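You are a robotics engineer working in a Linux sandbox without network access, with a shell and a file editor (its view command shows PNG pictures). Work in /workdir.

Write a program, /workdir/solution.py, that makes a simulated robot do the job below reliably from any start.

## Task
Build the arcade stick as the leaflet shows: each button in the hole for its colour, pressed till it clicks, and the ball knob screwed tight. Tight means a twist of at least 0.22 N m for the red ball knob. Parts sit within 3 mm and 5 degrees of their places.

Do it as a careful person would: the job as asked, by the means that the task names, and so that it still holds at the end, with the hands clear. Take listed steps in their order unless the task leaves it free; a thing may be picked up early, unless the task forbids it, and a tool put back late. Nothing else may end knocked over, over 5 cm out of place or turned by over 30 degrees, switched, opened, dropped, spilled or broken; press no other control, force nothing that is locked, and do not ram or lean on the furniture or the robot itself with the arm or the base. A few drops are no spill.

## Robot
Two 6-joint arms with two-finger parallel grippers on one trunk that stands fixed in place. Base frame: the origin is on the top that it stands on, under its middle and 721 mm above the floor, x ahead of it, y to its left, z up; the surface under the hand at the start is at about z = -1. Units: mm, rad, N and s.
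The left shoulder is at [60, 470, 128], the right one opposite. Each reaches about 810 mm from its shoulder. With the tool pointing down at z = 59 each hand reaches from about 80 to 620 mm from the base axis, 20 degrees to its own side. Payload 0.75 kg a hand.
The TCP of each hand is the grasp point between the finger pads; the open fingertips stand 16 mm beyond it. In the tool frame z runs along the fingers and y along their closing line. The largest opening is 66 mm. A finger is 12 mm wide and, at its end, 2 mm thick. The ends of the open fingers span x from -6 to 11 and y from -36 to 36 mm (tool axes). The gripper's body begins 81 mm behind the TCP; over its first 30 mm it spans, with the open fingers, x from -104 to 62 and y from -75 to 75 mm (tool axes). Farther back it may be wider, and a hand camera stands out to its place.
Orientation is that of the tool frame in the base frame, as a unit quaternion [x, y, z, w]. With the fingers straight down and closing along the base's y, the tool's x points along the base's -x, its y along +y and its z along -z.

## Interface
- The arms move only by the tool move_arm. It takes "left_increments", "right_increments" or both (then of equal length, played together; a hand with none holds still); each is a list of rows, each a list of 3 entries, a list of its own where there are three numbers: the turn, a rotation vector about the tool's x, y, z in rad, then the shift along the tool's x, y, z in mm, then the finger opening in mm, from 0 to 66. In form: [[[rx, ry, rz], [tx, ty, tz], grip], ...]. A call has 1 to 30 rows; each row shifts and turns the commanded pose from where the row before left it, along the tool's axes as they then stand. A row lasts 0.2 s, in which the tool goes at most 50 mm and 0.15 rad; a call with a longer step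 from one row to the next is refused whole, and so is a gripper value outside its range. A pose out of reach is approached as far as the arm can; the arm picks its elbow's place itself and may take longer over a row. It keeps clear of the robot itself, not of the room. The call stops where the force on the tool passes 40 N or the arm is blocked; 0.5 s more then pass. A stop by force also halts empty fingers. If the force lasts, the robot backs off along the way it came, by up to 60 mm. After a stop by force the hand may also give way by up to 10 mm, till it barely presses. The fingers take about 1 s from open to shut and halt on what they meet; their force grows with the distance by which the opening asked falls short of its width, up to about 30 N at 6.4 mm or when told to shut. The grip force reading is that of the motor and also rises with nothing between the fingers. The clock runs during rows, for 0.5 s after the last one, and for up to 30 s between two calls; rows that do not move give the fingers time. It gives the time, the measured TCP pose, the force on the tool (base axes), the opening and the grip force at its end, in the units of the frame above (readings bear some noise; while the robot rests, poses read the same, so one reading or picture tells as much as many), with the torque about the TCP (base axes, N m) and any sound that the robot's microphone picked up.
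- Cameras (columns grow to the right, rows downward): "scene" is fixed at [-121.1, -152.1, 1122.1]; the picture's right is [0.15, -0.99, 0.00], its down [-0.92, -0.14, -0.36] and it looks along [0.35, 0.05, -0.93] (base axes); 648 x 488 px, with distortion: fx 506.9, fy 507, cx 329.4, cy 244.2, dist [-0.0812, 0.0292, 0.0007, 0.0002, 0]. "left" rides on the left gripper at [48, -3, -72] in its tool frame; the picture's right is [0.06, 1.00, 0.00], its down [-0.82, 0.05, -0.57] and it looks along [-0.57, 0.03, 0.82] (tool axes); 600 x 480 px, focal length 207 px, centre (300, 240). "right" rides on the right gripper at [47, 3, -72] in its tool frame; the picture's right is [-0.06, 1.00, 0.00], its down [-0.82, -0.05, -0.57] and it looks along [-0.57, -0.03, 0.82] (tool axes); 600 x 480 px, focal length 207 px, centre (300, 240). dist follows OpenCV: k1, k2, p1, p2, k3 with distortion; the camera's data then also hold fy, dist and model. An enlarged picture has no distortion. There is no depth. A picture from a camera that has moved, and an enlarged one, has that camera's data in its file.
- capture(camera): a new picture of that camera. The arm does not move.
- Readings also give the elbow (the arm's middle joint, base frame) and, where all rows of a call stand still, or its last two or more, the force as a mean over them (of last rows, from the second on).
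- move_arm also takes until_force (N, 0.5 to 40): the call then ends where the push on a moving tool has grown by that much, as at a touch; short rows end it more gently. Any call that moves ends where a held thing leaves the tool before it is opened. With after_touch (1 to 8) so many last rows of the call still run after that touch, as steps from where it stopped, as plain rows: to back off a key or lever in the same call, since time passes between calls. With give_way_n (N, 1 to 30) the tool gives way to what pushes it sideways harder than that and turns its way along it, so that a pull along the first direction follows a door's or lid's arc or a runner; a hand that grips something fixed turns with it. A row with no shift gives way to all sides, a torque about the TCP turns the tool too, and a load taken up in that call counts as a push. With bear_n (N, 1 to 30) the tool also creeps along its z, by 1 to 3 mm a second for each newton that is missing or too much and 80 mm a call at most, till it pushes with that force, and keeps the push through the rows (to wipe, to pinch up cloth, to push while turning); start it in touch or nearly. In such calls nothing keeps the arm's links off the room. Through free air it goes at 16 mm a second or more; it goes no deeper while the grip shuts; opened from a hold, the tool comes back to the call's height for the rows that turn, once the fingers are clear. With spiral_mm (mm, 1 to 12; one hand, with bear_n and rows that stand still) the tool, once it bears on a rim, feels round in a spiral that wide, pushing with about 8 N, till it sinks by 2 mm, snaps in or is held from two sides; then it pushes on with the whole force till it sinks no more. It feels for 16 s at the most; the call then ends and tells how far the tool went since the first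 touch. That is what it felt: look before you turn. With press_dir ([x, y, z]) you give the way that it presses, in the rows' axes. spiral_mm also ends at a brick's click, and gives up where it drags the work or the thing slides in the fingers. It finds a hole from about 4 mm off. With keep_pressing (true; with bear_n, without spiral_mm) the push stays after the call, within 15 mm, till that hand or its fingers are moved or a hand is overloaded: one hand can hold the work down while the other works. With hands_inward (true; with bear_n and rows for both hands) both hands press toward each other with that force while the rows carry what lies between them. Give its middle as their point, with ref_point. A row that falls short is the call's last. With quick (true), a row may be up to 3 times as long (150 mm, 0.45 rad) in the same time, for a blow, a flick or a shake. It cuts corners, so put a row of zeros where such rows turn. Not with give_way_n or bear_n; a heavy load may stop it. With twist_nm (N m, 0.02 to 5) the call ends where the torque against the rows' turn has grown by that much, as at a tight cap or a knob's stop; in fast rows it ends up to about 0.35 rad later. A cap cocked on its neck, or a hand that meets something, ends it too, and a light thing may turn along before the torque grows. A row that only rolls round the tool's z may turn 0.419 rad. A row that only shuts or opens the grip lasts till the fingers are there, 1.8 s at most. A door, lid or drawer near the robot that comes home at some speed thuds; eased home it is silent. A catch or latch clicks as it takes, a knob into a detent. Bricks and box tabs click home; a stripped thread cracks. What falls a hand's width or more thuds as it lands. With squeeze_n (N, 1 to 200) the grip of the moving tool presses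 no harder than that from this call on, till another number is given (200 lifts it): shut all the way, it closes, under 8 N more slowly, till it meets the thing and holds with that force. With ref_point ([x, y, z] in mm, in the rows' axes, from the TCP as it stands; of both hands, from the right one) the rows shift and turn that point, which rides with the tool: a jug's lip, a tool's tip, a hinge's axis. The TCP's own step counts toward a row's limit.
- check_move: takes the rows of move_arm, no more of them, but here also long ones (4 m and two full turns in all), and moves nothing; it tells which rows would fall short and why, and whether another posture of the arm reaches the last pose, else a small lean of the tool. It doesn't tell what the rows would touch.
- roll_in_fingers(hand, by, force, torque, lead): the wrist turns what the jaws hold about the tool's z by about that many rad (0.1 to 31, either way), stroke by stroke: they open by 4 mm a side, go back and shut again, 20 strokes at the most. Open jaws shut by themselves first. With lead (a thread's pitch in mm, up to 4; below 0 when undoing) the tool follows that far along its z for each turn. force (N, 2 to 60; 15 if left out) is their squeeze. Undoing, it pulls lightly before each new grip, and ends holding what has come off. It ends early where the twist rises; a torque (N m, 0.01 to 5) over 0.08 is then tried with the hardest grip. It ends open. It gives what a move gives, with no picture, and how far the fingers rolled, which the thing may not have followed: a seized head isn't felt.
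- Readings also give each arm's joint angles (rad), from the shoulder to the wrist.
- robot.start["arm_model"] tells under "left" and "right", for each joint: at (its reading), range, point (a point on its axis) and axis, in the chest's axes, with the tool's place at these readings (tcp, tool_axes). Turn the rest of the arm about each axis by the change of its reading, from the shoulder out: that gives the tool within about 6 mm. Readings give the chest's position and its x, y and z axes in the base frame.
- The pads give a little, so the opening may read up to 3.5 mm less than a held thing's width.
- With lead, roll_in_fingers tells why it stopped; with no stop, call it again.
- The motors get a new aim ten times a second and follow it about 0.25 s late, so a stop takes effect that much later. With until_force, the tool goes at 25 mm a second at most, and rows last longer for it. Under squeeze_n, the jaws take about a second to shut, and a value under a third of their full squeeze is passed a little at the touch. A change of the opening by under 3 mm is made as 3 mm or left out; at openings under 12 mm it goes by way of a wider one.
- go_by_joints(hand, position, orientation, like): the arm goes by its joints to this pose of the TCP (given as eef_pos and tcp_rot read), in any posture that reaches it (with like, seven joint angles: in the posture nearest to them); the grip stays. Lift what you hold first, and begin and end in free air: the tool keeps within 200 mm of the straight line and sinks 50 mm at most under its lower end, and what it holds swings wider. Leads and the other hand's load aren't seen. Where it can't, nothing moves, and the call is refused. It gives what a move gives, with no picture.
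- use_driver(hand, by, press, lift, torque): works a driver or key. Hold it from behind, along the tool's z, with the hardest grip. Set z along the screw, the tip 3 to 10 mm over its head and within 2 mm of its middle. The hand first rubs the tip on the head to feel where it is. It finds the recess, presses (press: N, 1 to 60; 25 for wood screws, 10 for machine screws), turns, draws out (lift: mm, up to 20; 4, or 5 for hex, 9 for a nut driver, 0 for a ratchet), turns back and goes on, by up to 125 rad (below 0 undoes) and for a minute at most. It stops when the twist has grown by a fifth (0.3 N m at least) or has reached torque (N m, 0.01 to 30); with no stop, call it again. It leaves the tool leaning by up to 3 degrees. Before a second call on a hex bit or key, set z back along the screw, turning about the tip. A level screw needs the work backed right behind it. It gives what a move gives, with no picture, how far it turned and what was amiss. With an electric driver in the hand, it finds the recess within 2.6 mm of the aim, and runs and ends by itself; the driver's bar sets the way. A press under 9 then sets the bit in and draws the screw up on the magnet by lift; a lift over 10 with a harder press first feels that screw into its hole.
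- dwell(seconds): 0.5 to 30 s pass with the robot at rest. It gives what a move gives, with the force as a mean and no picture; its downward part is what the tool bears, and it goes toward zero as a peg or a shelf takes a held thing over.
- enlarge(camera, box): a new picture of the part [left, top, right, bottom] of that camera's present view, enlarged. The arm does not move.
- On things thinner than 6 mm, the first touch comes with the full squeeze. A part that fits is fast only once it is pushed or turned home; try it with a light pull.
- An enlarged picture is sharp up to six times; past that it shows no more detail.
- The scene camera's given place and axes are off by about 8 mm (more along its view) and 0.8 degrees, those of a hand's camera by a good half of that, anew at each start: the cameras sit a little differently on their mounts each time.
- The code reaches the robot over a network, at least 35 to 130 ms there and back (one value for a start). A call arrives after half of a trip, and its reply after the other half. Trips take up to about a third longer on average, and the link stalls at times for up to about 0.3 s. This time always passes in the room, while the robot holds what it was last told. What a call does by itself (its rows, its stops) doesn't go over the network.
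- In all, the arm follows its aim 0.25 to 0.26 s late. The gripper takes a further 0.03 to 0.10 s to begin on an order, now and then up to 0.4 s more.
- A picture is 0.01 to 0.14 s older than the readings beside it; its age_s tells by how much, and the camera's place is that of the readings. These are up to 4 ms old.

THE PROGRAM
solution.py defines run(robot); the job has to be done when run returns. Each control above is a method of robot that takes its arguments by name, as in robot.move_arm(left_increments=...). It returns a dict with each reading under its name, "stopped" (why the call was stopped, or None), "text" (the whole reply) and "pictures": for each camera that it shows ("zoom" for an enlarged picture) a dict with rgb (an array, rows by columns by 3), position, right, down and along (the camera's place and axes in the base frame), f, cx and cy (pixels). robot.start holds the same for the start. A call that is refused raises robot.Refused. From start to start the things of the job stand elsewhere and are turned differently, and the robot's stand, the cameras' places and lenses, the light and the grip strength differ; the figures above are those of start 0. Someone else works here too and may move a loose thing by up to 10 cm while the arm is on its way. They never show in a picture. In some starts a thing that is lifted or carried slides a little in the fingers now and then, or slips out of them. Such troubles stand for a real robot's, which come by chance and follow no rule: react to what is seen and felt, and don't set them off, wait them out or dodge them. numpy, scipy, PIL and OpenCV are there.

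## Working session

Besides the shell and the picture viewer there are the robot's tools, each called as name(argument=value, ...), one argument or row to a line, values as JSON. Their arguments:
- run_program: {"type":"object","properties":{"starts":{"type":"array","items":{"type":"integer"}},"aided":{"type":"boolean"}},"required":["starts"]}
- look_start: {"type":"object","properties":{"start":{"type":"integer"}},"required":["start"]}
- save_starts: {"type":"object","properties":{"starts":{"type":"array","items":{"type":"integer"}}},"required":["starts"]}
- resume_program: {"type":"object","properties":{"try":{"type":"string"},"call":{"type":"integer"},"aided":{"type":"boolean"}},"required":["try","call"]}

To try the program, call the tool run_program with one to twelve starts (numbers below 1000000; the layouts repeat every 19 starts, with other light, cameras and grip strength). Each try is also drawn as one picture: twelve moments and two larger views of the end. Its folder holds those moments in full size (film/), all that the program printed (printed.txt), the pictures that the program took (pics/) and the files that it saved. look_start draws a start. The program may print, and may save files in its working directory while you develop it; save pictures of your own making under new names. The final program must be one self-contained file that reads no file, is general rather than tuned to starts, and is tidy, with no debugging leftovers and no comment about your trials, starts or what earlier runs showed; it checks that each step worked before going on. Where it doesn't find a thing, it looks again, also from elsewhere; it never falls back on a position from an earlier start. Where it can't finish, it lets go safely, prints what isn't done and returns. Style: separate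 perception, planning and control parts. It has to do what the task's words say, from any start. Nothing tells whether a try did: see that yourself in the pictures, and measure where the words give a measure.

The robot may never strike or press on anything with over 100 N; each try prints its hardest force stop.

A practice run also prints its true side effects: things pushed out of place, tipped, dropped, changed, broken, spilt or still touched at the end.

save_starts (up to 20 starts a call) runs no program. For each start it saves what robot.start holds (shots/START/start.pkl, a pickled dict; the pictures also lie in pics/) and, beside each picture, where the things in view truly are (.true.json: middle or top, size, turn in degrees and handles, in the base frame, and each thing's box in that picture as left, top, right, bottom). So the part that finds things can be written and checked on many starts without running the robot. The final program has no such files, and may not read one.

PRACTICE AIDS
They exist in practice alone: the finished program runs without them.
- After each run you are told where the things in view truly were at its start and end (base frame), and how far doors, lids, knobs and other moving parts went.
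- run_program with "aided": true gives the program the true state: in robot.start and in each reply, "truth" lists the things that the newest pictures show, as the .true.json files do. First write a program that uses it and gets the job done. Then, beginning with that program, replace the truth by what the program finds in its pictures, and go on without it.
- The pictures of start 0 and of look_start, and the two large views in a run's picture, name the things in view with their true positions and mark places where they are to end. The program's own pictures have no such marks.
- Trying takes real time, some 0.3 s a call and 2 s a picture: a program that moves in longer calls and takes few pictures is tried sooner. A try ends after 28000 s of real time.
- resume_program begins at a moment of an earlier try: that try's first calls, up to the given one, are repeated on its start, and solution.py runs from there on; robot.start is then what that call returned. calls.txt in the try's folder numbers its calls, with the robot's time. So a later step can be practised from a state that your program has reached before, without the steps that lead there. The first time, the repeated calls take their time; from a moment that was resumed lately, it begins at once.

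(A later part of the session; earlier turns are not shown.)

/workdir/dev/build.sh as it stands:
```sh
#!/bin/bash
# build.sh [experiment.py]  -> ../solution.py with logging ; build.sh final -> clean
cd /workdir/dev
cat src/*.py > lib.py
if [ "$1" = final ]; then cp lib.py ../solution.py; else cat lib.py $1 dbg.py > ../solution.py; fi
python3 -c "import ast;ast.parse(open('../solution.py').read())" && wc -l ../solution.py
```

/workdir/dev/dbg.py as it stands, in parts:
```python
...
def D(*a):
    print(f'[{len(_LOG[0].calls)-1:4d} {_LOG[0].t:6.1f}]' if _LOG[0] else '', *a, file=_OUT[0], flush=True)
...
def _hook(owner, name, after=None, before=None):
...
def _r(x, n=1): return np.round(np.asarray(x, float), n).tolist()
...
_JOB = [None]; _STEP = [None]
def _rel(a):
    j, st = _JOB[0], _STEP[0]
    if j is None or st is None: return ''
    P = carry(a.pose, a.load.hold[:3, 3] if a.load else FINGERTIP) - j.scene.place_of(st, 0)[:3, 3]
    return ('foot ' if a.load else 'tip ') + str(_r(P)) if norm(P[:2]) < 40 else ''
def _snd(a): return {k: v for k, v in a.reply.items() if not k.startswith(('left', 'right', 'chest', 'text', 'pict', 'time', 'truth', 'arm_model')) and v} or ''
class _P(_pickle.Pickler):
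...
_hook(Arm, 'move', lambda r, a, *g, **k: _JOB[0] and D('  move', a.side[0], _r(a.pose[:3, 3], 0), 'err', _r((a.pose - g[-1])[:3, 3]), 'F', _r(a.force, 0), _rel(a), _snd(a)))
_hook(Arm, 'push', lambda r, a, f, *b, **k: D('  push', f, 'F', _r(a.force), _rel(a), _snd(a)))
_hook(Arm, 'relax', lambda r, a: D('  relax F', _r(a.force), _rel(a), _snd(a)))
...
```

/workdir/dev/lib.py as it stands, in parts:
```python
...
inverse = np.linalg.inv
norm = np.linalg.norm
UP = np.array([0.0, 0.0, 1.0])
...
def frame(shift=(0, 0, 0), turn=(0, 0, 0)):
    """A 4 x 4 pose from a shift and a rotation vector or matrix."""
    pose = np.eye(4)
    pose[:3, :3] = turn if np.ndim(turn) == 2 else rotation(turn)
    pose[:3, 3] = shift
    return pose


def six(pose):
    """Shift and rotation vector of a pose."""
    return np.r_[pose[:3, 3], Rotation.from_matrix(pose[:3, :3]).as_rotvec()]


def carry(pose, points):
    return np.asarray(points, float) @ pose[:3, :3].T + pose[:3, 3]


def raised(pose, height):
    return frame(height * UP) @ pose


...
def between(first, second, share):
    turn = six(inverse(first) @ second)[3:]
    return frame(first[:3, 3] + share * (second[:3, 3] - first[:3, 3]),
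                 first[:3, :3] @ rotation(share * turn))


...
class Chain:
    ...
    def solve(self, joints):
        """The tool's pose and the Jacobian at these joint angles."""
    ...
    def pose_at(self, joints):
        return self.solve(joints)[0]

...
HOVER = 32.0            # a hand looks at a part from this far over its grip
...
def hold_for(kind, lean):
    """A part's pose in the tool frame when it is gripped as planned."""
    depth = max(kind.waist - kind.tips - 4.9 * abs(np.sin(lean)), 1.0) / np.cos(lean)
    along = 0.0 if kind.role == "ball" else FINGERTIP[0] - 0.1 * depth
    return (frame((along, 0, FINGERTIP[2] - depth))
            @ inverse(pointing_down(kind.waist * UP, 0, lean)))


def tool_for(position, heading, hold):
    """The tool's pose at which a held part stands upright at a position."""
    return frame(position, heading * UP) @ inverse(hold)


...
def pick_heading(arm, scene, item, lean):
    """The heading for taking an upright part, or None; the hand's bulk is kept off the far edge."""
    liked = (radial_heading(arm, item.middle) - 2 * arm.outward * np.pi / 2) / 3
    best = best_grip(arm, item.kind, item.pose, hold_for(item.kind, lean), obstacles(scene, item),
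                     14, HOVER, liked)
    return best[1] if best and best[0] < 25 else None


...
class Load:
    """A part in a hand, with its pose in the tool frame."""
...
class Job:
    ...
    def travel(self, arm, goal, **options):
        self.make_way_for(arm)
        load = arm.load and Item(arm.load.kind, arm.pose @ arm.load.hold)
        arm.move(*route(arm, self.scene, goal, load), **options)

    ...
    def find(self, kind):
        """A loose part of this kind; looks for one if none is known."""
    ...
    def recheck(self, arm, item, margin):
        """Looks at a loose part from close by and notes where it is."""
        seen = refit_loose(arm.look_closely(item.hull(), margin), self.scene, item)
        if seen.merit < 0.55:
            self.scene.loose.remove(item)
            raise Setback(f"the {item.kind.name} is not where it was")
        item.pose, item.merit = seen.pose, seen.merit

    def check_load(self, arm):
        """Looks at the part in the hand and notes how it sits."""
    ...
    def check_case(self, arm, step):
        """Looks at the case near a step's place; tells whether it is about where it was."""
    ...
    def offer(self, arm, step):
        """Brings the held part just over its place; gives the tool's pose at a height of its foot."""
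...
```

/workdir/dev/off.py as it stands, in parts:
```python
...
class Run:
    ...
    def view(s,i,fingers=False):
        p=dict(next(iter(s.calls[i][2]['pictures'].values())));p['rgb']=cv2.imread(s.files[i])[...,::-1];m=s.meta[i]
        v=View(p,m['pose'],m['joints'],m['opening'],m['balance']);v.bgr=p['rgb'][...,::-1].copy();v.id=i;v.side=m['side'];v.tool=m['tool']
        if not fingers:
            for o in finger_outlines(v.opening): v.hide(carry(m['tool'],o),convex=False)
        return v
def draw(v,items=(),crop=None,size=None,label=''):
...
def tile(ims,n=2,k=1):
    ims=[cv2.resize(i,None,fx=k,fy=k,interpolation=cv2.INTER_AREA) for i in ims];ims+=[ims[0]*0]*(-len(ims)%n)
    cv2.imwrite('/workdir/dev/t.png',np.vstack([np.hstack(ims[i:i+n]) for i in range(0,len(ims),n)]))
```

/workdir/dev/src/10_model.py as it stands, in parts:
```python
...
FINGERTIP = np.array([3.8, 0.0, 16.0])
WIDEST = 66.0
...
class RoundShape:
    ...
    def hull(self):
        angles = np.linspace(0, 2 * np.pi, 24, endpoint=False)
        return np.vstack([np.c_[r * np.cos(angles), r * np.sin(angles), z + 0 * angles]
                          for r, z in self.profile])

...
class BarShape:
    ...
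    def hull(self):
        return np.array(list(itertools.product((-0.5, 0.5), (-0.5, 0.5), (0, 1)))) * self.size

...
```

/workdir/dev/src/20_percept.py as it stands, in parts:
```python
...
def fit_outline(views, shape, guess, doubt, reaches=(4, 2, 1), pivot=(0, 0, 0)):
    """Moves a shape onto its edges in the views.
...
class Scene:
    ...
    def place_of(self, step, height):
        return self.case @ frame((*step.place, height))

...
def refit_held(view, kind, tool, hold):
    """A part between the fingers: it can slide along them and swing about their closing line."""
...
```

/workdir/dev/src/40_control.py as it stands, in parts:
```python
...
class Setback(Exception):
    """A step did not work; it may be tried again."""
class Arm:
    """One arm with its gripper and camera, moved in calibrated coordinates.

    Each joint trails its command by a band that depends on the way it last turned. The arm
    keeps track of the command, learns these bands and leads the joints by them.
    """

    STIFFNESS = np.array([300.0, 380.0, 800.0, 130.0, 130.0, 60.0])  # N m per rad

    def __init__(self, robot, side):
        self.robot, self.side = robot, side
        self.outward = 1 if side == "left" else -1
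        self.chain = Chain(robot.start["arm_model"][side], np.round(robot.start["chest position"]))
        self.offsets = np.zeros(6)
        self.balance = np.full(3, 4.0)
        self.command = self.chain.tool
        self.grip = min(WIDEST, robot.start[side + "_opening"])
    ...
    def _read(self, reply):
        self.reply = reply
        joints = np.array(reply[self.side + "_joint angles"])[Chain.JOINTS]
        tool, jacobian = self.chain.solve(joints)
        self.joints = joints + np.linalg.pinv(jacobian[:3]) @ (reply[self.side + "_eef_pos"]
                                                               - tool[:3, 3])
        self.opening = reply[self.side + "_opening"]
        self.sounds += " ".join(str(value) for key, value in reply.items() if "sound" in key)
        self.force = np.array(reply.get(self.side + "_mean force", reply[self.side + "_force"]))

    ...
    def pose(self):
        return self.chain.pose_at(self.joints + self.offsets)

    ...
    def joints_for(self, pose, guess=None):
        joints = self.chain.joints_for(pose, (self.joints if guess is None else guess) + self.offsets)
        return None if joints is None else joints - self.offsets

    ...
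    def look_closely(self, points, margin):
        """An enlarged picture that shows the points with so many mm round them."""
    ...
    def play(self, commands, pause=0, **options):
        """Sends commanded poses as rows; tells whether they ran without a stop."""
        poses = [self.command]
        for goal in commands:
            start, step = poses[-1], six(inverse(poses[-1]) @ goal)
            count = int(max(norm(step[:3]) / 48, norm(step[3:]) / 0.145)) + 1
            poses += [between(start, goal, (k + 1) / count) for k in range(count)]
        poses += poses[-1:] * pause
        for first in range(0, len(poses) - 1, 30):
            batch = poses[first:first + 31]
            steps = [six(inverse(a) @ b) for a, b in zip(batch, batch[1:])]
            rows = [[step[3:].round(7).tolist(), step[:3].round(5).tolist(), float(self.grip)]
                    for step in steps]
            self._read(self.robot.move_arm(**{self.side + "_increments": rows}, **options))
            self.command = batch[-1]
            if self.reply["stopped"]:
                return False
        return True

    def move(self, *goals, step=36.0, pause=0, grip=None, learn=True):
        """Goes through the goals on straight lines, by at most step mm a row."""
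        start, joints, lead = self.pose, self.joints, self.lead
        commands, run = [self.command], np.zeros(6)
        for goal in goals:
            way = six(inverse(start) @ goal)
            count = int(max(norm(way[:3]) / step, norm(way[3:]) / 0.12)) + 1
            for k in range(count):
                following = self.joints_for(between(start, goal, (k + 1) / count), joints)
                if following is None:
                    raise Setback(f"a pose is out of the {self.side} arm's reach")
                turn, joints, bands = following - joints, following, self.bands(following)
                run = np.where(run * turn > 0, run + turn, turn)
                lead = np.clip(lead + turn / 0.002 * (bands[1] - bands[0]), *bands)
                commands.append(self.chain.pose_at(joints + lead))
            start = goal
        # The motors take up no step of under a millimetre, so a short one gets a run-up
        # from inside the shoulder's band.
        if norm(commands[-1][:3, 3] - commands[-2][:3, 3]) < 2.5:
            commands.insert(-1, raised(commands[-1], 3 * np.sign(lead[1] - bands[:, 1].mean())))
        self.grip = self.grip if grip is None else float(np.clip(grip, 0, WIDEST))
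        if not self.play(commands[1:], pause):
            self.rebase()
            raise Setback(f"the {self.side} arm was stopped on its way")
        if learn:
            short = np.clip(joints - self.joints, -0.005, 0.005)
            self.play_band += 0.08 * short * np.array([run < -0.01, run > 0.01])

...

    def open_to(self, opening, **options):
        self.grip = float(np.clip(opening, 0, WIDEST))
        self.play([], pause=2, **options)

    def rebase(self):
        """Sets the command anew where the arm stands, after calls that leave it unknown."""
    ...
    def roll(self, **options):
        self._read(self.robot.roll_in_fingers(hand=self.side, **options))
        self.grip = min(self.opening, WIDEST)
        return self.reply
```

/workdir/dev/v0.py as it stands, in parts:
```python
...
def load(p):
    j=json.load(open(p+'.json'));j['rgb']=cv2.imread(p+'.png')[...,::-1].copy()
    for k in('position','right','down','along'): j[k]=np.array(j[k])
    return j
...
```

```bash
cd /workdir/dev; python3 - <<'EOF'
import re
p='src/40_control.py';s=open(p).read()
a=s.index('    def move(self');b=s.index('    def open_to')
s=s[:a]+'''    def follow(self, path, pause=0, **options):
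        """Sends commanded joint angles.

        The motors take up no step of under a millimetre, so a short last one gets a run-up
        inside the shoulder's band.
        """
        commands = [self.command] + [self.chain.pose_at(joints) for joints in path]
        if norm((commands[-1] - commands[-2])[:3, 3]) < 2.5:
            inward = np.sign(self.bands(path[-1])[:, 1].mean() - options.pop("lead", self.lead)[1])
            reach = norm(commands[-1][:3, 3] - self.chain.shoulder)
            commands.insert(-1, self.chain.pose_at(path[-1] + np.eye(6)[1] * inward * 3.5 / reach))
        options.pop("lead", None)
        return self.play(commands[1:], pause, **options)

    def move(self, *goals, step=36.0, pause=0, grip=None):
        """Goes through the goals on straight lines in free air, by at most step mm a row."""
        start, joints, lead = self.pose, self.joints, self.lead
        path, run = [], np.zeros(6)
        for goal in goals:
            way = six(inverse(start) @ goal)
            count = int(max(norm(way[:3]) / step, norm(way[3:]) / 0.12)) + 1
            for k in range(count):
                following = self.joints_for(between(start, goal, (k + 1) / count), joints)
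                if following is None:
                    raise Setback(f"a pose is out of the {self.side} arm's reach")
                turn, joints, bands = following - joints, following, self.bands(following)
                run = np.where(run * turn > 0, run + turn, turn)
                lead = np.clip(lead + turn / 0.002 * (bands[1] - bands[0]), *bands)
                path.append(joints + lead)
            start = goal
        self.grip = self.grip if grip is None else float(np.clip(grip, 0, WIDEST))
        if not self.follow(path, pause, lead=lead):
            raise Setback(f"the {self.side} arm was stopped on its way")
        short = np.clip(joints - self.joints, -0.005, 0.005)
        self.play_band += 0.1 * short * np.array([run < -0.02, run > 0.02])

    def turn_joints(self, turn, rows=1, pause=0):
        """A short move. A joint that goes on the way it went keeps the lead that it has."""
        low, high = self.bands(self.joints) + np.outer((1, -1), self.MARGIN)
        lead = self.lead
        lead = np.clip(lead + turn / 0.0015 * (high - low), np.minimum(lead, low),
                       np.maximum(lead, high))
        return self.follow([self.joints + lead + turn * k / rows for k in range(rows + 1)], pause,
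                           lead=lead)

    def levers(self, point):
        """How far a point of the tool moves for a turn of each joint."""
        tool, jacobian = self.chain.solve(self.joints + self.offsets)
        return jacobian[:3] + np.cross(jacobian[3:].T, tool[:3, :3] @ point).T

    def edge_to(self, goal, point=FINGERTIP, step=4.0, pause=0):
        """A short, exact move of a point of the tool; the shoulder is not turned back for a trifle."""
        joints = self.joints_for(goal)
        if joints is None:
            raise Setback(f"a pose is out of the {self.side} arm's reach")
        turn, levers = joints - self.joints, self.levers(point)
        if abs(turn[1]) < 0.008 and turn[1] * (self.lead[1] - self.bands(joints)[:, 1].mean()) < 0:
            turn[[0, 2, 4]] += np.linalg.solve(levers[:, [0, 2, 4]], levers[:, 1] * turn[1])
            turn[1] = 0
        return self.turn_joints(turn, int(norm((goal - self.pose)[:3, 3]) / step) + 1, pause)

    def centre(self, place, point=FINGERTIP, within=0.5, tries=6):
        """Swings a point of the tool over a place with waist and wrist; tells whether it got there."""
        for attempt in range(tries + 1):
            miss = (place - carry(self.pose, point))[:2]
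            if norm(miss) < within or attempt == tries:
                return norm(miss) < within
            turn = np.zeros(6)
            turn[[0, 4]] = np.linalg.solve(self.levers(point)[:2, [0, 4]], miss)
            self.turn_joints(turn)

    def push(self, force, point=FINGERTIP):
        """Makes a hand in touch bear down harder by about this force."""
        turn = -force * self.levers(point)[2] / 1000 / self.STIFFNESS
        return self.follow([self.joints + self.lead + turn * share for share in (0.5, 1)], pause=2)

    def relax(self):
        """Takes the load off the motors, so that the hand rests where it is."""
        self.follow([self.joints + self.bands(self.joints).mean(0)])

'''+s[b:]
s=s.replace('''    STIFFNESS = np.array([300.0, 380.0, 800.0, 130.0, 130.0, 60.0])  # N m per rad
''','''    STIFFNESS = np.array([300.0, 250.0, 540.0, 130.0, 130.0, 60.0])  # N m per rad
    MARGIN = np.array([0.7, 5, 4, 0.5, 1.5, 2]) / 1000                # doubt of the bands' edges
''')
s=s.replace('''        self.sounds += " ".join(str(value) for key, value in reply.items() if "sound" in key)
''','''        self.sounds += f" {reply.get('heard', '')}"
''')
s=s.replace('''            if self.reply["stopped"]:
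                return False
''','''            if self.reply["stopped"]:
                self.rebase()
                return False
''')
open(p,'w').write(s)
p='dbg.py';s=open(p).read()
s=s.replace("'arm_model')) and v}","'arm_model', 'stops so')) and v}")
s=s.replace("_hook(Arm, 'push'","_hook(Arm, 'turn_joints', lambda r, a, t, *b, **k: _JOB[0] and D('  turn', _r(t * 1e3, 0), 'F', _r(a.force, 0), _rel(a) or _r(a.pose[:3, 3]), _snd(a)))\n_hook(Arm, 'push'")
open(p,'w').write(s)
EOF
cat > e1.py <<'EOF'
RESUME=('014_start18',551)
def resumed(job):
    step=job.steps[-1];_STEP[0]=step
    arm=job.arms['left'];arm.rebase()
    item=job.find(step.kind);kind=item.kind;hold=hold_for(kind,0);h=pick_heading(arm,job.scene,item,0)
    tool=lambda:tool_for(item.pose[:3,3],h,hold)
    job.travel(arm,raised(tool(),HOVER),grip=50,pause=2);job.recheck(arm,item,20)
    arm.edge_to(raised(tool(),8),step=8);arm.edge_to(raised(tool(),.7),pause=1);job.recheck(arm,item,10)
    P=carry(hold,kind.waist*UP);arm.centre(item.middle,P,0.4)
    arm.open_to(0);arm.load=Load(kind,hold);job.scene.loose.remove(item);arm.move(raised(tool(),HOVER),step=12,pause=2);job.check_load(arm)
    tool=job.offer(arm,step);P=arm.load.hold[:3,3];place=job.scene.place_of(step,0)[:3,3]
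    arm.edge_to(tool(step.entry+7),P);arm.edge_to(tool(step.entry+2.5),P);arm.centre(place,P,0.4)
    for k in range(4):
        arm.edge_to(raised(arm.pose,-3),P,pause=2)
        if arm.force[2]>7: break
    job.check_load(arm)
    def spin(a,n,**o):
        q=arm.joints+arm.lead
        arm.play([arm.chain.pose_at(q+np.eye(6)[5]*a*(k+1)/n) for k in range(n)],2,**o);D('spin',a,_r(arm.force),arm.reply['left_torque'],_r(arm.lead*1e3),_rel(arm),_snd(arm))
    spin(-2,4)
    for k in range(4): spin(1.1,3)
    job.check_load(arm)
    for k in range(6):
        r=arm.roll(by=12.5,force=15,torque=0.3,lead=1.25);D(arm.opening,_r(arm.force),r['left_torque'],r['time_s'])
        v=arm.look_closely(carry(arm.pose@arm.load.hold,kind.shape.hull()),12)
        it=refit_held(v,kind,arm.pose,arm.load.hold);D('ball',_r(it.pose[:3,3]-place))
        if r['stopped'] or 'twist' in r['text']: break
    arm.rebase();arm.open_to(60);arm.load=None;arm.move(raised(arm.pose,50),pause=2);job.check_case(arm,step)
EOF
./build.sh e1.py
```

```text
1686 ../solution.py
```

resume_program(
  try="014_start18",
  call=551,
  aided=true,
)

```text
start 18: the program ran to its end; ended at 996 s after 44 calls; force stops 1, the hardest at 40 N; side effects: none; picture: runs/015_start18/film.png
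truly, at the start (base frame, mm): arcade stick case middle [213.0, -23.0, 40.0], turned -95.0 degrees; wrist rest middle [254.0, 273.0, 11.0], turned -77.0 degrees; dust washer middle [196.0, 210.0, 12.0], turned -77.0 degrees; shaft sleeve middle [184.0, 261.0, 17.0], turned -77.0 degrees; small white button middle [107.0, 214.0, 19.0], turned -77.0 degrees; small black button middle [86.0, 303.0, 19.0], turned -77.0 degrees; small black button middle [117.0, 170.0, 19.0], turned -77.0 degrees; small white button middle [96.0, 259.0, 19.0], turned -77.0 degrees; large red button middle [305.0, -392.0, 19.0], turned -77.0 degrees; large yellow button middle [207.0, -295.0, 19.0], turned -77.0 degrees; large blue button middle [363.0, -318.0, 19.0], turned -77.0 degrees; large green button middle [234.0, -409.0, 19.0], turned -77.0 degrees; large blue button middle [278.0, -278.0, 19.0], turned -77.0 degrees; large green button middle [349.0, -261.0, 19.0], turned -77.0 degrees; large red button middle [220.0, -352.0, 19.0], turned -77.0 degrees; large yellow button middle [291.0, -335.0, 19.0], turned -77.0 degrees
truly, at the end (base frame, mm): arcade stick case middle [212.0, -22.0, 40.0], turned -94.0 degrees; dust washer middle [218.0, 65.0, 43.0], turned -9.0 degrees; shaft sleeve middle [218.0, 65.0, 59.0], turned -51.0 degrees; small white button middle [275.0, -129.0, 38.0], turned -23.0 degrees; small black button middle [277.0, -91.0, 38.0], turned 8.0 degrees; small black button middle [280.0, -53.0, 38.0], turned -121.0 degrees; small white button middle [283.0, -15.0, 38.0], turned -57.0 degrees; large red button middle [190.0, -83.0, 38.0], turned -93.0 degrees; large yellow button middle [181.0, -122.0, 39.0], turned -106.0 degrees; large blue button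 middle [184.0, -3.0, 38.0], turned -110.0 degrees; large green button middle [193.0, -43.0, 38.0], turned -81.0 degrees; large blue button middle [232.0, -86.0, 38.0], turned -72.0 degrees; large green button middle [223.0, -125.0, 38.0], turned -77.0 degrees; large red button middle [226.0, -6.0, 38.0], turned -63.0 degrees; large yellow button middle [235.0, -46.0, 38.0], turned -69.0 degrees; red ball knob middle [218.0, 65.0, 89.0], turned 49.0 degrees
calls 45 sim 996.0 real 460 cpu 2
```

```bash
cd /workdir/dev; ls ../runs | tail -2; W=600 ./lg 015
```

```text
014_start18
015_start18
2 move l [167,311,54] err [2,0.7,-0.8] F [-1,-0,3]  
3 loose 3 1.0 d [0.4,1.5,-0.3] over board -0.9
4 turn [2,73,41,3,-104,-1] F [-1,-1,4] [166,308.7,31.7] 
5 turn [-1,19,24,-4,-43,1] F [-1,-2,4] [165.1,311.1,22.8] 
6 loose 6 1.0 d [-0.2,0.2,0.5] over board -0.4
7 turn [-0,0,0,0,3,0] F [1,-2,2] [163.4,314.4,21.6] 
8 turn [2,0,0,0,-15,0] F [-0,-1,3] [164.2,312.7,21.3] 
9 turn [0,0,0,0,-6,0] F [-1,1,1] [164.9,311,21.2] 
10 turn [-1,0,0,0,3,0] F [-0,0,2] [164.9,312,21.3] 
11 open 0.0 29.8 32.6  
12 move l [166,311,56] err [1,-0.5,1.7] F [1,-1,-5]  
13 held 13 1.0 waist [-0.1,-0,3.2] tilt [-0,0] open 29.8
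14 move l [215,67,112] err [-0.2,3.1,-3.9] F [-3,7,-2] foot [-0.3,3.4,53] 
15 held 15 0.85 waist [-0.6,-0,2.7] tilt [-0,0] open 29.1
16 case 16 (148,132,[0,-0.1,0.2,0.2,0.1,-1.6])
17 turn [2,3,8,-0,-24,3] F [-1,0,2] foot [-0.8,-1.9,51.6] 
18 turn [-3,7,11,-0,-10,-4] F [-0,-1,2] foot [-0.3,-0.8,46.3] 
19 turn [-1,0,0,0,3,0] F [0,-0,2] foot [-0,0.9,44.7] 
20 turn [1,0,0,0,-4,0] F [1,-2,2] foot [0.4,-0.3,43.2] 
21 turn [1,0,0,0,2,0] F [0,-1,1] foot [0.2,0.1,42.8] 
22 turn [0,3,6,0,-9,-0] F [0,1,2] foot [0.6,-0.5,41.7] 
23 turn [0,3,6,0,-9,-0] F [-1,1,5] foot [0.8,-1.5,40] 
24 turn [-0,3,6,-0,-9,0] F [0,-1,3] foot [0.7,-1.6,35.9] 
25 turn [-0,3,6,-0,-9,0] F [0,1,10] foot [0.4,-1.1,34] 
26 held 26 0.78 waist [0.1,0.1,1.2] tilt [-0,0] open 28.2
27 spin -2 [-2.3,6.3,8.6] [-0.14,-0.09,0.06] [0.1,-2.7,2.5,-0.4,-10.2,-4.7] foot [-0.4,-0.1,34.9] 
28 spin 1.1 [-0,0.3,11.2] [0.19,0.11,-0.08] [0.3,-2.8,2.6,-0.3,-8,4.3] foot [-0.1,-0.5,34.9] 
29 spin 1.1 [0.1,0.3,9.3] [0.27,0.02,-0.07] [1,-3.3,2.2,2,-4.1,3.3] foot [0.8,-0.8,34.6] 
30 spin 1.1 [-0.8,4.4,9] [-0.18,-0.04,0.01] [0.9,-3.4,2.4,4,-5.8,3.3] foot [1,-0.4,34.6] 
31 spin 1.1 [-2.1,6.9,8.9] [-0.17,-0.06,-0.01] [0.2,-3.1,1.6,3.7,-8.6,9.3] foot [0.3,0.1,34.5] 
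32 held 32 1.0 waist [0.4,0,-0.2] tilt [-0,0] open 28.1
33 roll {'by': 12.5,'force': 15,'torque': 0.3,'lead': 1.25} foot [-3.6,1.2,31.6] ['stops so far: 1,the hardest at 40 N','fingers rolled: 8.727','strokes: 3'] {'fingers rolled': 8.727,'strokes': 3}
33 66.0 [2.7,-6.3,0.6] [0.2,0.02,-0.02] 807.6
34 held 34 1.0 waist [3.6,-1.6,-3.7] tilt [0,-0] open 66.0
34 ball [-0.1,0.2,35]
35 roll {'by': 12.5,'force': 15,'torque': 0.3,'lead': 1.25} foot [-1.3,0.9,15.5] ['stops so far: 1,the hardest at 40 N','fingers rolled: 6.336','strokes: 5'] {'fingers rolled': 6.336,'strokes': 5}
35 66.0 [1.8,-4.2,1.4] [0.17,0.07,0.02] 869.2
36 held 36 0.11 waist [-0.5,-0.4,-5.4] tilt [-0,-0] open 66.0
36 ball [-1.6,1.8,20.7]
37 roll {'by': 12.5,'force': 15,'torque': 0.3,'lead': 1.25} foot [-2,1.4,8.6] ['stops so far: 1,the hardest at 40 N','fingers rolled: 10.193','strokes: 6'] {'fingers rolled': 10.193,'strokes': 6}
37 36.7 [0.9,-2.8,0.9] [0.16,0.09,0.02] 930.8
38 held 38 0.22 waist [3,0.1,16.3] tilt [-0,-0] open 36.7
38 ball [-0.4,-0.5,-7.9]
39 roll {'by': 12.5,'force': 15,'torque': 0.3,'lead': 1.25} foot [-2.6,2.7,5.5] ['stops so far: 1,the hardest at 40 N','fingers rolled: 6.021','strokes: 7','stopped: the twist at the wrist rose to the torque asked for'] {'stopped': 'the twist at the wrist rose to the torque asked for','fingers rolled': 6.021,'strokes': 7}
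39 35.0 [-0.8,2.5,-1.6] [-0.18,-0.03,0] 992.4
40 held 40 0.21 waist [5.5,0.9,1.4] tilt [-0,0] open 35.0
40 ball [2.1,4.8,3.9]
42 open 60.0 60.0 0.0 foot [-2.4,2.8,5.5] 
43 move l [213,64,112] err [0.1,-1.3,0.3] F [0,0,-4] tip [0.5,3.6,55.3] 
44 case 44 (194,164,[-1.4,-1.4,-0.1,0.8,0.1,11.8])
```

```bash
cd /workdir/dev; cat > q1.py <<'EOF'
from off import *
r=Run('015*')
for i in (33,35,37,39): print([l for l in r.calls[i][2]['text'].split('\n') if not l.startswith(('right','chest','truth','left_el','left_f','left_tcp'))])
print([t for t in r.calls[44][2]['truth'] if 'button' not in str(t)])
tile([draw(r.view(i)) for i in (6,13,15,26,32,34,36,38,44)],3,.66)
EOF
python3 q1.py; ls ../runs/015*; tail -12 ../runs/015*/calls.txt | cut -c1-200
```

```text
['time_s: 807.6', 'left_eef_pos: [212.6, 57.7, 87.5]', 'left_mean force: [2.67, -6.3, 0.57]', 'left_torque: [0.2, 0.02, -0.02]', 'left_opening: 66.0', 'left_grasp_force: 0.0', 'left_joint angles: [1.213, 0.332, 0.0, 1.597, 0.01, 1.189, -2.648]', 'stops so far: 1, the hardest at 40 N', 'fingers rolled: 8.727', 'strokes: 3']
['time_s: 869.2', 'left_eef_pos: [214.7, 57.4, 71.4]', 'left_mean force: [1.79, -4.21, 1.35]', 'left_torque: [0.17, 0.07, 0.02]', 'left_opening: 66.0', 'left_grasp_force: 0.1', 'left_joint angles: [1.213, 0.353, 0.0, 1.621, 0.0, 1.14, -2.8]', 'stops so far: 1, the hardest at 40 N', 'fingers rolled: 6.336', 'strokes: 5']
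['time_s: 930.8', 'left_eef_pos: [213.9, 58.0, 64.5]', 'left_mean force: [0.92, -2.76, 0.94]', 'left_torque: [0.16, 0.09, 0.02]', 'left_opening: 36.7', 'left_grasp_force: 0.1', 'left_joint angles: [1.215, 0.358, 0.0, 1.639, -0.005, 1.114, -2.758]', 'stops so far: 1, the hardest at 40 N', 'fingers rolled: 10.193', 'strokes: 6']
['time_s: 992.4', 'left_eef_pos: [213.3, 58.6, 61.4]', 'left_mean force: [-0.75, 2.51, -1.61]', 'left_torque: [-0.18, -0.03, 0.0]', 'left_opening: 35.0', 'left_grasp_force: 0.0', 'left_joint angles: [1.215, 0.365, 0.0, 1.641, -0.002, 1.117, -1.309]', 'stops so far: 1, the hardest at 40 N', 'fingers rolled: 6.021', 'strokes: 7', 'stopped: the twist at the wrist rose to the torque asked for']
[{'name': 'arcade stick case', 'centre': [212.0, -22.0, 40.0], 'size': [276.0, 190.0, 88.0], 'yaw': -94.0, 'tilt': 0, 'foot_top_z': [-4.0, 84.0]}, {'name': 'wrist rest', 'centre': [253.0, 275.0, 11.0], 'size': [133.0, 28.0, 15.0], 'yaw': -76.0, 'tilt': 0, 'foot_top_z': [3.0, 18.0]}, {'name': 'dust washer', 'centre': [218.0, 65.0, 43.0], 'size': [36.0, 36.0, 4.0], 'yaw': -9.0, 'tilt': 0, 'foot_top_z': [41.0, 45.0]}, {'name': 'shaft sleeve', 'centre': [218.0, 65.0, 59.0], 'size': [14.0, 14.0, 29.0], 'yaw': -51.0, 'tilt': 0, 'foot_top_z': [45.0, 74.0]}]
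calls.txt
film
film.png
log.pkl
out.txt
pics
printed.txt
solution.py
584 807.6 s roll_in_fingers
585 807.7 s enlarge
586 869.2 s roll_in_fingers
587 869.3 s enlarge
588 930.8 s roll_in_fingers
589 930.9 s enlarge
590 992.4 s roll_in_fingers
591 992.5 s enlarge
592 993.4 s go_by_joints
593 994.6 s move_arm
594 996.0 s move_arm
595 996.1 s capture
```

View /workdir/dev/t.png

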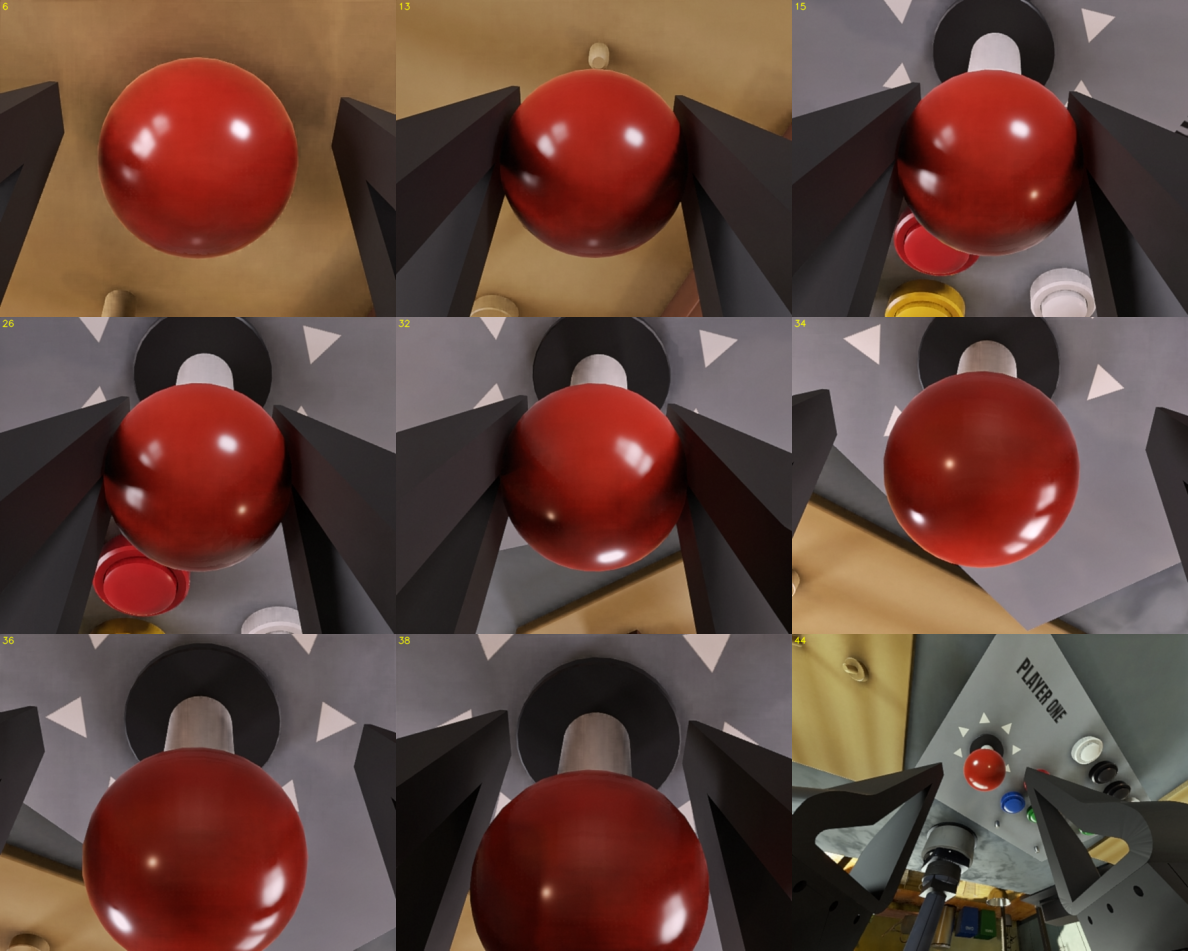

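```bash
cd /workdir/dev; python3 - <<'EOF'
s=open('e1.py').read()
a=s.index('    def spin')
s=s[:a]+'''    def spin(a,n,**o):
        q=arm.joints+arm.lead
        ok=arm.play([arm.chain.pose_at(q+np.eye(6)[5]*a*(k+1)/n) for k in range(n)],2,**o);D('spin',a,_r(arm.joints[5],2),_r(arm.force,0),arm.reply['left_torque'][2],_r(arm.lead[5]*1e3),arm.opening,_rel(arm),_snd(arm));return arm.reply['left_torque'][2]
    def ball():
        v=arm.look_closely(carry(arm.pose@arm.load.hold,kind.shape.hull()),12)
        it=fit_outline([v],kind.shape,frame(place+34*UP),(3,3,3,0,0,0));D('ball',_r(it.pose[:3,3]-place,2),it.support)
    spin(-2.2-arm.joints[5],8);ball()
    done=False
    for k in range(9):
        for i in range(4):
            if spin(1.0,3)>0.15: done=True;break
        ball()
        if done: break
        arm.open_to(43);spin(-4,12);arm.centre(place,(0,0,0),0.6);arm.open_to(0)
    for i in range(9):
        spin(0.08,2)
        D([arm.robot.dwell(seconds=0.5)['left_torque'][2] for _ in range(3)])
    ball();arm.relax()
    arm.open_to(60);arm.load=None;arm.move(raised(arm.pose,50),pause=2);job.check_case(arm,step)
'''
open('e1.py','w').write(s)
EOF
./build.sh e1.py
```

```text
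1693 ../solution.py
```

resume_program(
  try="014_start18",
  call=551,
  aided=true,
)

```text
start 18: the program ran to its end; ended at 1001 s after 163 calls; force stops 0; side effects: none; picture: runs/016_start18/film.png
truly, at the start (base frame, mm): arcade stick case middle [213.0, -23.0, 40.0], turned -95.0 degrees; wrist rest middle [254.0, 273.0, 11.0], turned -77.0 degrees; dust washer middle [196.0, 210.0, 12.0], turned -77.0 degrees; shaft sleeve middle [184.0, 261.0, 17.0], turned -77.0 degrees; small white button middle [107.0, 214.0, 19.0], turned -77.0 degrees; small black button middle [86.0, 303.0, 19.0], turned -77.0 degrees; small black button middle [117.0, 170.0, 19.0], turned -77.0 degrees; small white button middle [96.0, 259.0, 19.0], turned -77.0 degrees; large red button middle [305.0, -392.0, 19.0], turned -77.0 degrees; large yellow button middle [207.0, -295.0, 19.0], turned -77.0 degrees; large blue button middle [363.0, -318.0, 19.0], turned -77.0 degrees; large green button middle [234.0, -409.0, 19.0], turned -77.0 degrees; large blue button middle [278.0, -278.0, 19.0], turned -77.0 degrees; large green button middle [349.0, -261.0, 19.0], turned -77.0 degrees; large red button middle [220.0, -352.0, 19.0], turned -77.0 degrees; large yellow button middle [291.0, -335.0, 19.0], turned -77.0 degrees
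truly, at the end (base frame, mm): arcade stick case middle [213.0, -24.0, 40.0], turned -95.0 degrees; wrist rest middle [253.0, 274.0, 11.0], turned -77.0 degrees; dust washer middle [220.0, 64.0, 43.0], turned -10.0 degrees; shaft sleeve middle [220.0, 64.0, 59.0], turned -51.0 degrees; small white button middle [275.0, -132.0, 38.0], turned -24.0 degrees; small black button middle [278.0, -94.0, 38.0], turned 8.0 degrees; small black button middle [281.0, -56.0, 38.0], turned -122.0 degrees; small white button middle [284.0, -18.0, 38.0], turned -58.0 degrees; large red button middle [191.0, -85.0, 38.0], turned -94.0 degrees; large yellow button middle [182.0, -124.0, 39.0], turned -106.0 degrees; large blue button middle [186.0, -4.0, 38.0], turned -111.0 degrees; large green button middle [194.0, -45.0, 38.0], turned -82.0 degrees; large blue button middle [232.0, -88.0, 38.0], turned -72.0 degrees; large green button middle [223.0, -127.0, 38.0], turned -77.0 degrees; large red button middle [228.0, -8.0, 38.0], turned -64.0 degrees; large yellow button middle [236.0, -48.0, 38.0], turned -69.0 degrees
calls 164 sim 1001.2 real 549 cpu 3
```

```bash
cd /workdir/dev; W=200 ./lg 016 17 | grep -v " open"
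```

```text
18 case 18 (147,133,[-0.4,-0.3,-0.1,-0.4,0.7,-0.8])
19 turn [3,6,2,-2,-18,3] F [-1,3,0] foot [-0.6,-1.2,49.6] 
20 turn [-1,2,11,-2,-12,0] F [-1,-2,3] foot [0.2,-1.4,46.6] 
21 turn [-1,0,0,0,6,0] F [0,-2,1] foot [1.1,0.9,44.8] 
22 turn [3,0,0,0,-2,0] F [-0,1,1] foot [0.8,0.4,44] 
23 turn [2,0,0,0,-0,0] F [0,-0,1] foot [0.1,-0.3,43.9] 
24 turn [-0,3,6,-0,-9,0] F [0,1,2] foot [0.3,-1.2,42.1] 
25 turn [-0,3,6,-0,-9,0] F [0,-0,4] foot [0.3,-1.6,39.4] 
26 turn [-0,3,6,-0,-9,0] F [0,1,4] foot [0.6,-1,35.6] 
27 turn [-0,3,6,-0,-9,0] F [-0,3,13] foot [0.6,-1.1,35.4] 
29 spin -2.2260002714050136 -2.2 [-2,5,2] 0.02 -0.5 28.4 foot [-0.3,-0.4,32.9] 
30 ball [-0.02,-0.62,35.8] 1.0
31 spin 1.0 -1.21 [0,-0,6] -0.07 13.5 28.4 foot [0.1,-0.7,32.9] 
32 spin 1.0 -0.21 [1,-0,8] -0.04 11.5 28.2 foot [0.5,-0.9,33] 
33 spin 1.0 0.8 [1,1,5] 0.01 2.5 28.2 foot [0.7,-0.9,33] 
34 spin 1.0 1.8 [-0,3,6] -0.04 4.5 28.2 foot [0.8,-0.5,32.9] 
35 ball [0.23,-0.92,36.18] 1.0
38 spin -4 -2.2 [-1,3,0] -0.02 1.5 43.4 foot [-0.5,-0.7,31.3] 
39 turn [-2,0,0,0,2,0] F [-2,4,-0] foot [0.1,1.2,31.2] 
40 turn [0,0,0,0,-5,0] F [-1,3,0] foot [0.6,0.4,30.9] 
42 spin 1.0 -1.2 [-2,4,3] -0.02 3.5 28.6 foot [0.8,0.1,31] 
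43 spin 1.0 -0.2 [-2,3,6] -0.02 1.5 28.6 foot [0.4,0.2,31.1] 
44 spin 1.0 0.8 [-2,2,5] 0.02 2.5 28.6 foot [0,-0.2,31.1] 
45 spin 1.0 1.79 [-2,4,1] -0.07 6.5 28.6 foot [0.1,-0.2,31.1] 
46 ball [0.23,-0.3,36.38] 1.0
49 spin -4 -2.2 [-3,6,-1] 0.01 -0.5 42.7 foot [1.1,-0,30.5] 
50 turn [2,0,0,0,2,0] F [-0,1,0] foot [0.4,0.9,30.3] 
51 turn [1,0,0,0,-3,0] F [0,1,2] foot [0.6,0.4,30.3] 
53 spin 1.0 -1.2 [-1,2,2] 0.03 1.5 28.2 foot [0.5,-0.2,30.6] 
54 spin 1.0 -0.2 [0,-1,7] 0.0 -2.5 28.2 foot [0.2,0.1,30.6] 
55 spin 1.0 0.8 [-2,3,3] -0.01 -0.5 28.2 foot [-0.4,-0.3,30.6] 
56 spin 1.0 1.8 [-1,4,2] -0.01 -0.5 28.2 foot [-0.5,-0.5,30.6] 
57 ball [0.08,-0.33,36.39] 1.0
60 spin -4 -2.19 [-1,3,-0] -0.01 -5.5 43.4 foot [0,-0.5,30.6] 
62 spin 1.0 -1.2 [-0,2,5] 0.02 -3.5 27.9 foot [0.5,-0,30.6] 
63 spin 1.0 -0.2 [1,-1,6] -0.04 4.5 27.9 foot [0.2,-0.1,30.6] 
64 spin 1.0 0.8 [-0,2,4] 0.01 1.5 27.9 foot [-0.1,-0.2,30.6] 
65 spin 1.0 1.8 [-2,4,0] 0.0 -2.5 27.9 foot [0,0,30.7] 
66 ball [0.12,-0.13,36.46] 0.9777777777777777
69 spin -4 -2.2 [-1,3,0] 0.03 -0.5 42.8 foot [-0,-0.3,30.6] 
71 spin 1.0 -1.21 [-2,3,2] 0.02 6.5 28.6 foot [0.1,-0.1,30.7] 
72 spin 1.0 -0.2 [-1,4,4] -0.04 -4.5 28.6 foot [0,-0.2,30.7] 
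73 spin 1.0 0.8 [-1,4,1] -0.01 4.5 28.6 foot [-0.1,-0.3,30.8] 
74 spin 1.0 1.8 [-0,1,0] 0.02 1.5 28.6 foot [0,-0.4,30.8] 
75 ball [-0.04,-0.62,36.43] 1.0
78 spin -4 -2.2 [-1,3,0] 0.02 -0.5 42.7 foot [0.1,-0.5,30.8] 
80 spin 1.0 -1.2 [-1,2,3] -0.01 1.5 28.2 foot [-0,-0.5,30.8] 
81 spin 1.0 -0.2 [-1,2,5] -0.05 1.5 28.2 foot [-0.3,-0.2,30.8] 
82 spin 1.0 0.8 [-1,2,4] 0.02 -2.5 28.1 foot [-0.3,-0.3,30.6] 
83 spin 1.0 1.8 [-1,5,3] 0.0 1.5 28.1 foot [-0.3,-0.3,30.6] 
84 ball [-0.2,-0.44,36.26] 1.0
87 spin -4 -2.19 [-1,3,1] 0.05 -7.5 43.2 foot [0.2,-0.3,30.7] 
89 spin 1.0 -1.2 [0,1,7] -0.04 3.5 28.1 foot [0.5,-0.1,30.7] 
90 spin 1.0 -0.21 [-0,2,5] -0.02 6.5 28.1 foot [-0.1,-0.1,30.7] 
91 spin 1.0 0.8 [-0,1,5] 0.04 -0.5 28.1 foot [-0.4,-0.3,30.6] 
92 spin 1.0 1.8 [-1,2,1] -0.04 1.5 28.1 foot [-0.4,-0.5,30.6] 
93 ball [-0.12,-0.52,36.31] 1.0
96 spin -4 -2.2 [-1,3,0] -0.02 -0.5 43.2 foot [-0.1,-0.5,30.6] 
97 turn [-1,0,0,0,2,0] F [-0,-1,2] foot [1.3,0.5,30.7] 
98 turn [3,0,0,0,-0,0] F [-0,-1,1] foot [1.3,0.5,30.7] 
99 turn [3,0,0,0,-0,0] F [0,-1,2] foot [0.4,-0.1,30.5] 
101 spin 1.0 -1.2 [1,-2,3] 0.02 1.5 28.6 foot [0,-0,30.5] 
102 spin 1.0 -0.2 [2,-2,4] -0.06 4.5 28.6 foot [-0,-0.1,30.6] 
103 spin 1.0 0.8 [1,-1,6] 0.02 -0.5 28.6 foot [-0.2,-0.2,30.6] 
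104 spin 1.0 1.8 [1,0,4] -0.03 -0.5 28.6 foot [-0.2,-0.4,30.6] 
105 ball [-0.09,-0.54,36.33] 1.0
108 spin -4 -2.2 [-0,0,1] 0.03 -2.5 43.5 foot [-0.8,-0.8,30.7] 
109 turn [-3,0,0,0,2,0] F [1,-2,2] foot [1.3,0.7,30.5] 
110 turn [3,0,0,0,-1,0] F [0,-1,1] foot [1.5,0.3,30.5] 
111 turn [3,0,0,0,1,0] F [0,-1,1] foot [-0.5,0.9,30.6] 
112 turn [-1,0,0,0,-5,0] F [-0,1,1] foot [-0.2,0.4,30.7] 
114 spin 1.0 -1.2 [-1,3,2] 0.03 3.5 27.9 foot [0.1,-0.4,30.6] 
115 spin 1.0 -0.21 [-1,0,0] -0.01 6.5 27.7 foot [0.1,-0.2,30.6] 
116 spin 1.0 0.8 [-1,4,1] -0.05 -0.5 27.7 foot [0.2,-0.2,30.6] 
117 spin 1.0 1.8 [-0,1,2] 0.03 -0.5 27.7 foot [0.1,-0.4,30.6] 
118 ball [-0.05,-0.69,36.42] 1.0
121 spin -4 -2.2 [-2,3,-0] 0.02 -2.5 42.7 foot [0.5,-0.4,30.6] 
123 spin 0.08 -2.13 [-2,4,4] 0.0 6.5 28.4 foot [0.4,-0.4,30.6] 
126 [0.01,-0.01,-0.04]
127 spin 0.08 -2.04 [-1,4,2] 0.02 2.5 28.4 foot [0.4,-0.3,30.6] 
130 [0,-0.01,0.02]
131 spin 0.08 -1.96 [-2,4,1] -0.01 3.5 28.4 foot [0.5,-0.1,30.6] 
134 [0.03,-0.01,-0.03]
135 spin 0.08 -1.88 [-2,4,1] 0.02 1.5 28.4 foot [0.6,-0,30.6] 
138 [0.01,0.02,-0.03]
139 spin 0.08 -1.8 [-1,3,0] -0.04 1.5 28.4 foot [0.6,0,30.6] 
142 [-0.02,-0.02,0.02]
143 spin 0.08 -1.72 [-1,4,-0] -0.02 4.5 28.4 foot [0.8,0.1,30.5] 
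146 [-0.02,0.01,-0.05]
147 spin 0.08 -1.64 [-1,4,0] 0.01 1.5 28.4 foot [0.8,0.2,30.5] 
150 [0.03,0,0.02]
151 spin 0.08 -1.56 [-1,1,0] -0.02 2.5 28.4 foot [0.8,0.2,30.5] 
154 [-0.04,-0.02,-0.02]
155 spin 0.08 -1.49 [-2,4,0] 0.0 5.5 28.4 foot [0.8,0.2,30.5] 
158 [0,-0.04,0.02]
159 ball [0.25,-0.19,36.23] 1.0
160 relax F [-0.6,0.1,-0.3] foot [0.8,0.2,30.6] 
162 move l [216,63,140] err [0.1,-0.8,-1.3] F [-0,-0,-3] tip [4.1,0.9,83.2] 
163 case 163 (202,175,[0.6,0.3,0.2,0.8,0.1,-0.2])
```

```bash
cd /workdir/dev; python3 - <<'EOF'
s=open('e1.py').read()
a=s.index("    spin(-2.2-arm")
s=s[:a]+'''    spin(-2.2-arm.joints[5],6);ball()
    done=False
    for k in range(6):
        for i in range(3):
            for _ in range(3):
                if arm.force[2]>10: break
                arm.push(8,(0,0,0))
            if spin(1.5,4)>0.15: done=True;break
        ball()
        if done: break
        arm.relax();arm.open_to(43);spin(-4.5,11);arm.open_to(0)
    for i in range(9*done):
        spin(0.08,2)
        D([arm.robot.dwell(seconds=0.5)['left_torque'][2] for _ in range(2)])
    ball();arm.relax()
    arm.open_to(60);arm.load=None;arm.move(raised(arm.pose,50),pause=2);job.check_case(arm,step)
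    D([t for t in arm.robot.capture(camera='scene')['truth'] if 'ball' in t['name']])
'''
s=s.replace("arm.play([arm.chain.pose_at(q+np.eye(6)[5]*a*(k+1)/n) for k in range(n)],2,**o)","arm._read(arm.robot.move_arm(left_increments=[[[0,0,a/n],[0,0,0],arm.grip]]*n+[[[0,0,0],[0,0,0],arm.grip]]*2,**o));arm.command=arm.command@frame(turn=(0,0,a))")
s=s.replace("it.support)","it.support,[t for t in _LOG[0].calls[-1][2]['truth'] if 'ball' in t['name']])")
open('e1.py','w').write(s)
EOF
./build.sh e1.py
```

```text
1697 ../solution.py
```

resume_program(
  try="014_start18",
  call=551,
  aided=true,
)

```text
start 18: the program ran to its end; ended at 840 s after 103 calls; force stops 0; side effects: none; picture: runs/017_start18/film.png
truly, at the start (base frame, mm): arcade stick case middle [213.0, -23.0, 40.0], turned -95.0 degrees; wrist rest middle [254.0, 273.0, 11.0], turned -77.0 degrees; dust washer middle [196.0, 210.0, 12.0], turned -77.0 degrees; shaft sleeve middle [184.0, 261.0, 17.0], turned -77.0 degrees; small white button middle [107.0, 214.0, 19.0], turned -77.0 degrees; small black button middle [86.0, 303.0, 19.0], turned -77.0 degrees; small black button middle [117.0, 170.0, 19.0], turned -77.0 degrees; small white button middle [96.0, 259.0, 19.0], turned -77.0 degrees; large red button middle [305.0, -392.0, 19.0], turned -77.0 degrees; large yellow button middle [207.0, -295.0, 19.0], turned -77.0 degrees; large blue button middle [363.0, -318.0, 19.0], turned -77.0 degrees; large green button middle [234.0, -409.0, 19.0], turned -77.0 degrees; large blue button middle [278.0, -278.0, 19.0], turned -77.0 degrees; large green button middle [349.0, -261.0, 19.0], turned -77.0 degrees; large red button middle [220.0, -352.0, 19.0], turned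 -77.0 degrees; large yellow button middle [291.0, -335.0, 19.0], turned -77.0 degrees
truly, at the end (base frame, mm): arcade stick case middle [214.0, -24.0, 40.0], turned -95.0 degrees; wrist rest middle [253.0, 274.0, 11.0], turned -77.0 degrees; dust washer middle [221.0, 63.0, 43.0], turned -10.0 degrees; shaft sleeve middle [221.0, 63.0, 59.0], turned -53.0 degrees; small white button middle [275.0, -132.0, 38.0], turned -24.0 degrees; small black button middle [278.0, -94.0, 38.0], turned 7.0 degrees; small black button middle [282.0, -57.0, 38.0], turned -122.0 degrees; small white button middle [285.0, -19.0, 38.0], turned -58.0 degrees; large red button middle [192.0, -85.0, 38.0], turned -94.0 degrees; large yellow button middle [182.0, -124.0, 39.0], turned -107.0 degrees; large blue button middle [187.0, -4.0, 38.0], turned -111.0 degrees; large green button middle [195.0, -45.0, 38.0], turned -82.0 degrees; large blue button middle [233.0, -89.0, 38.0], turned -73.0 degrees; large green button middle [224.0, -128.0, 38.0], turned -78.0 degrees; large red button middle [229.0, -8.0, 38.0], turned -64.0 degrees; large yellow button middle [237.0, -49.0, 38.0], turned -70.0 degrees
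calls 104 sim 839.6 real 311 cpu 2
```

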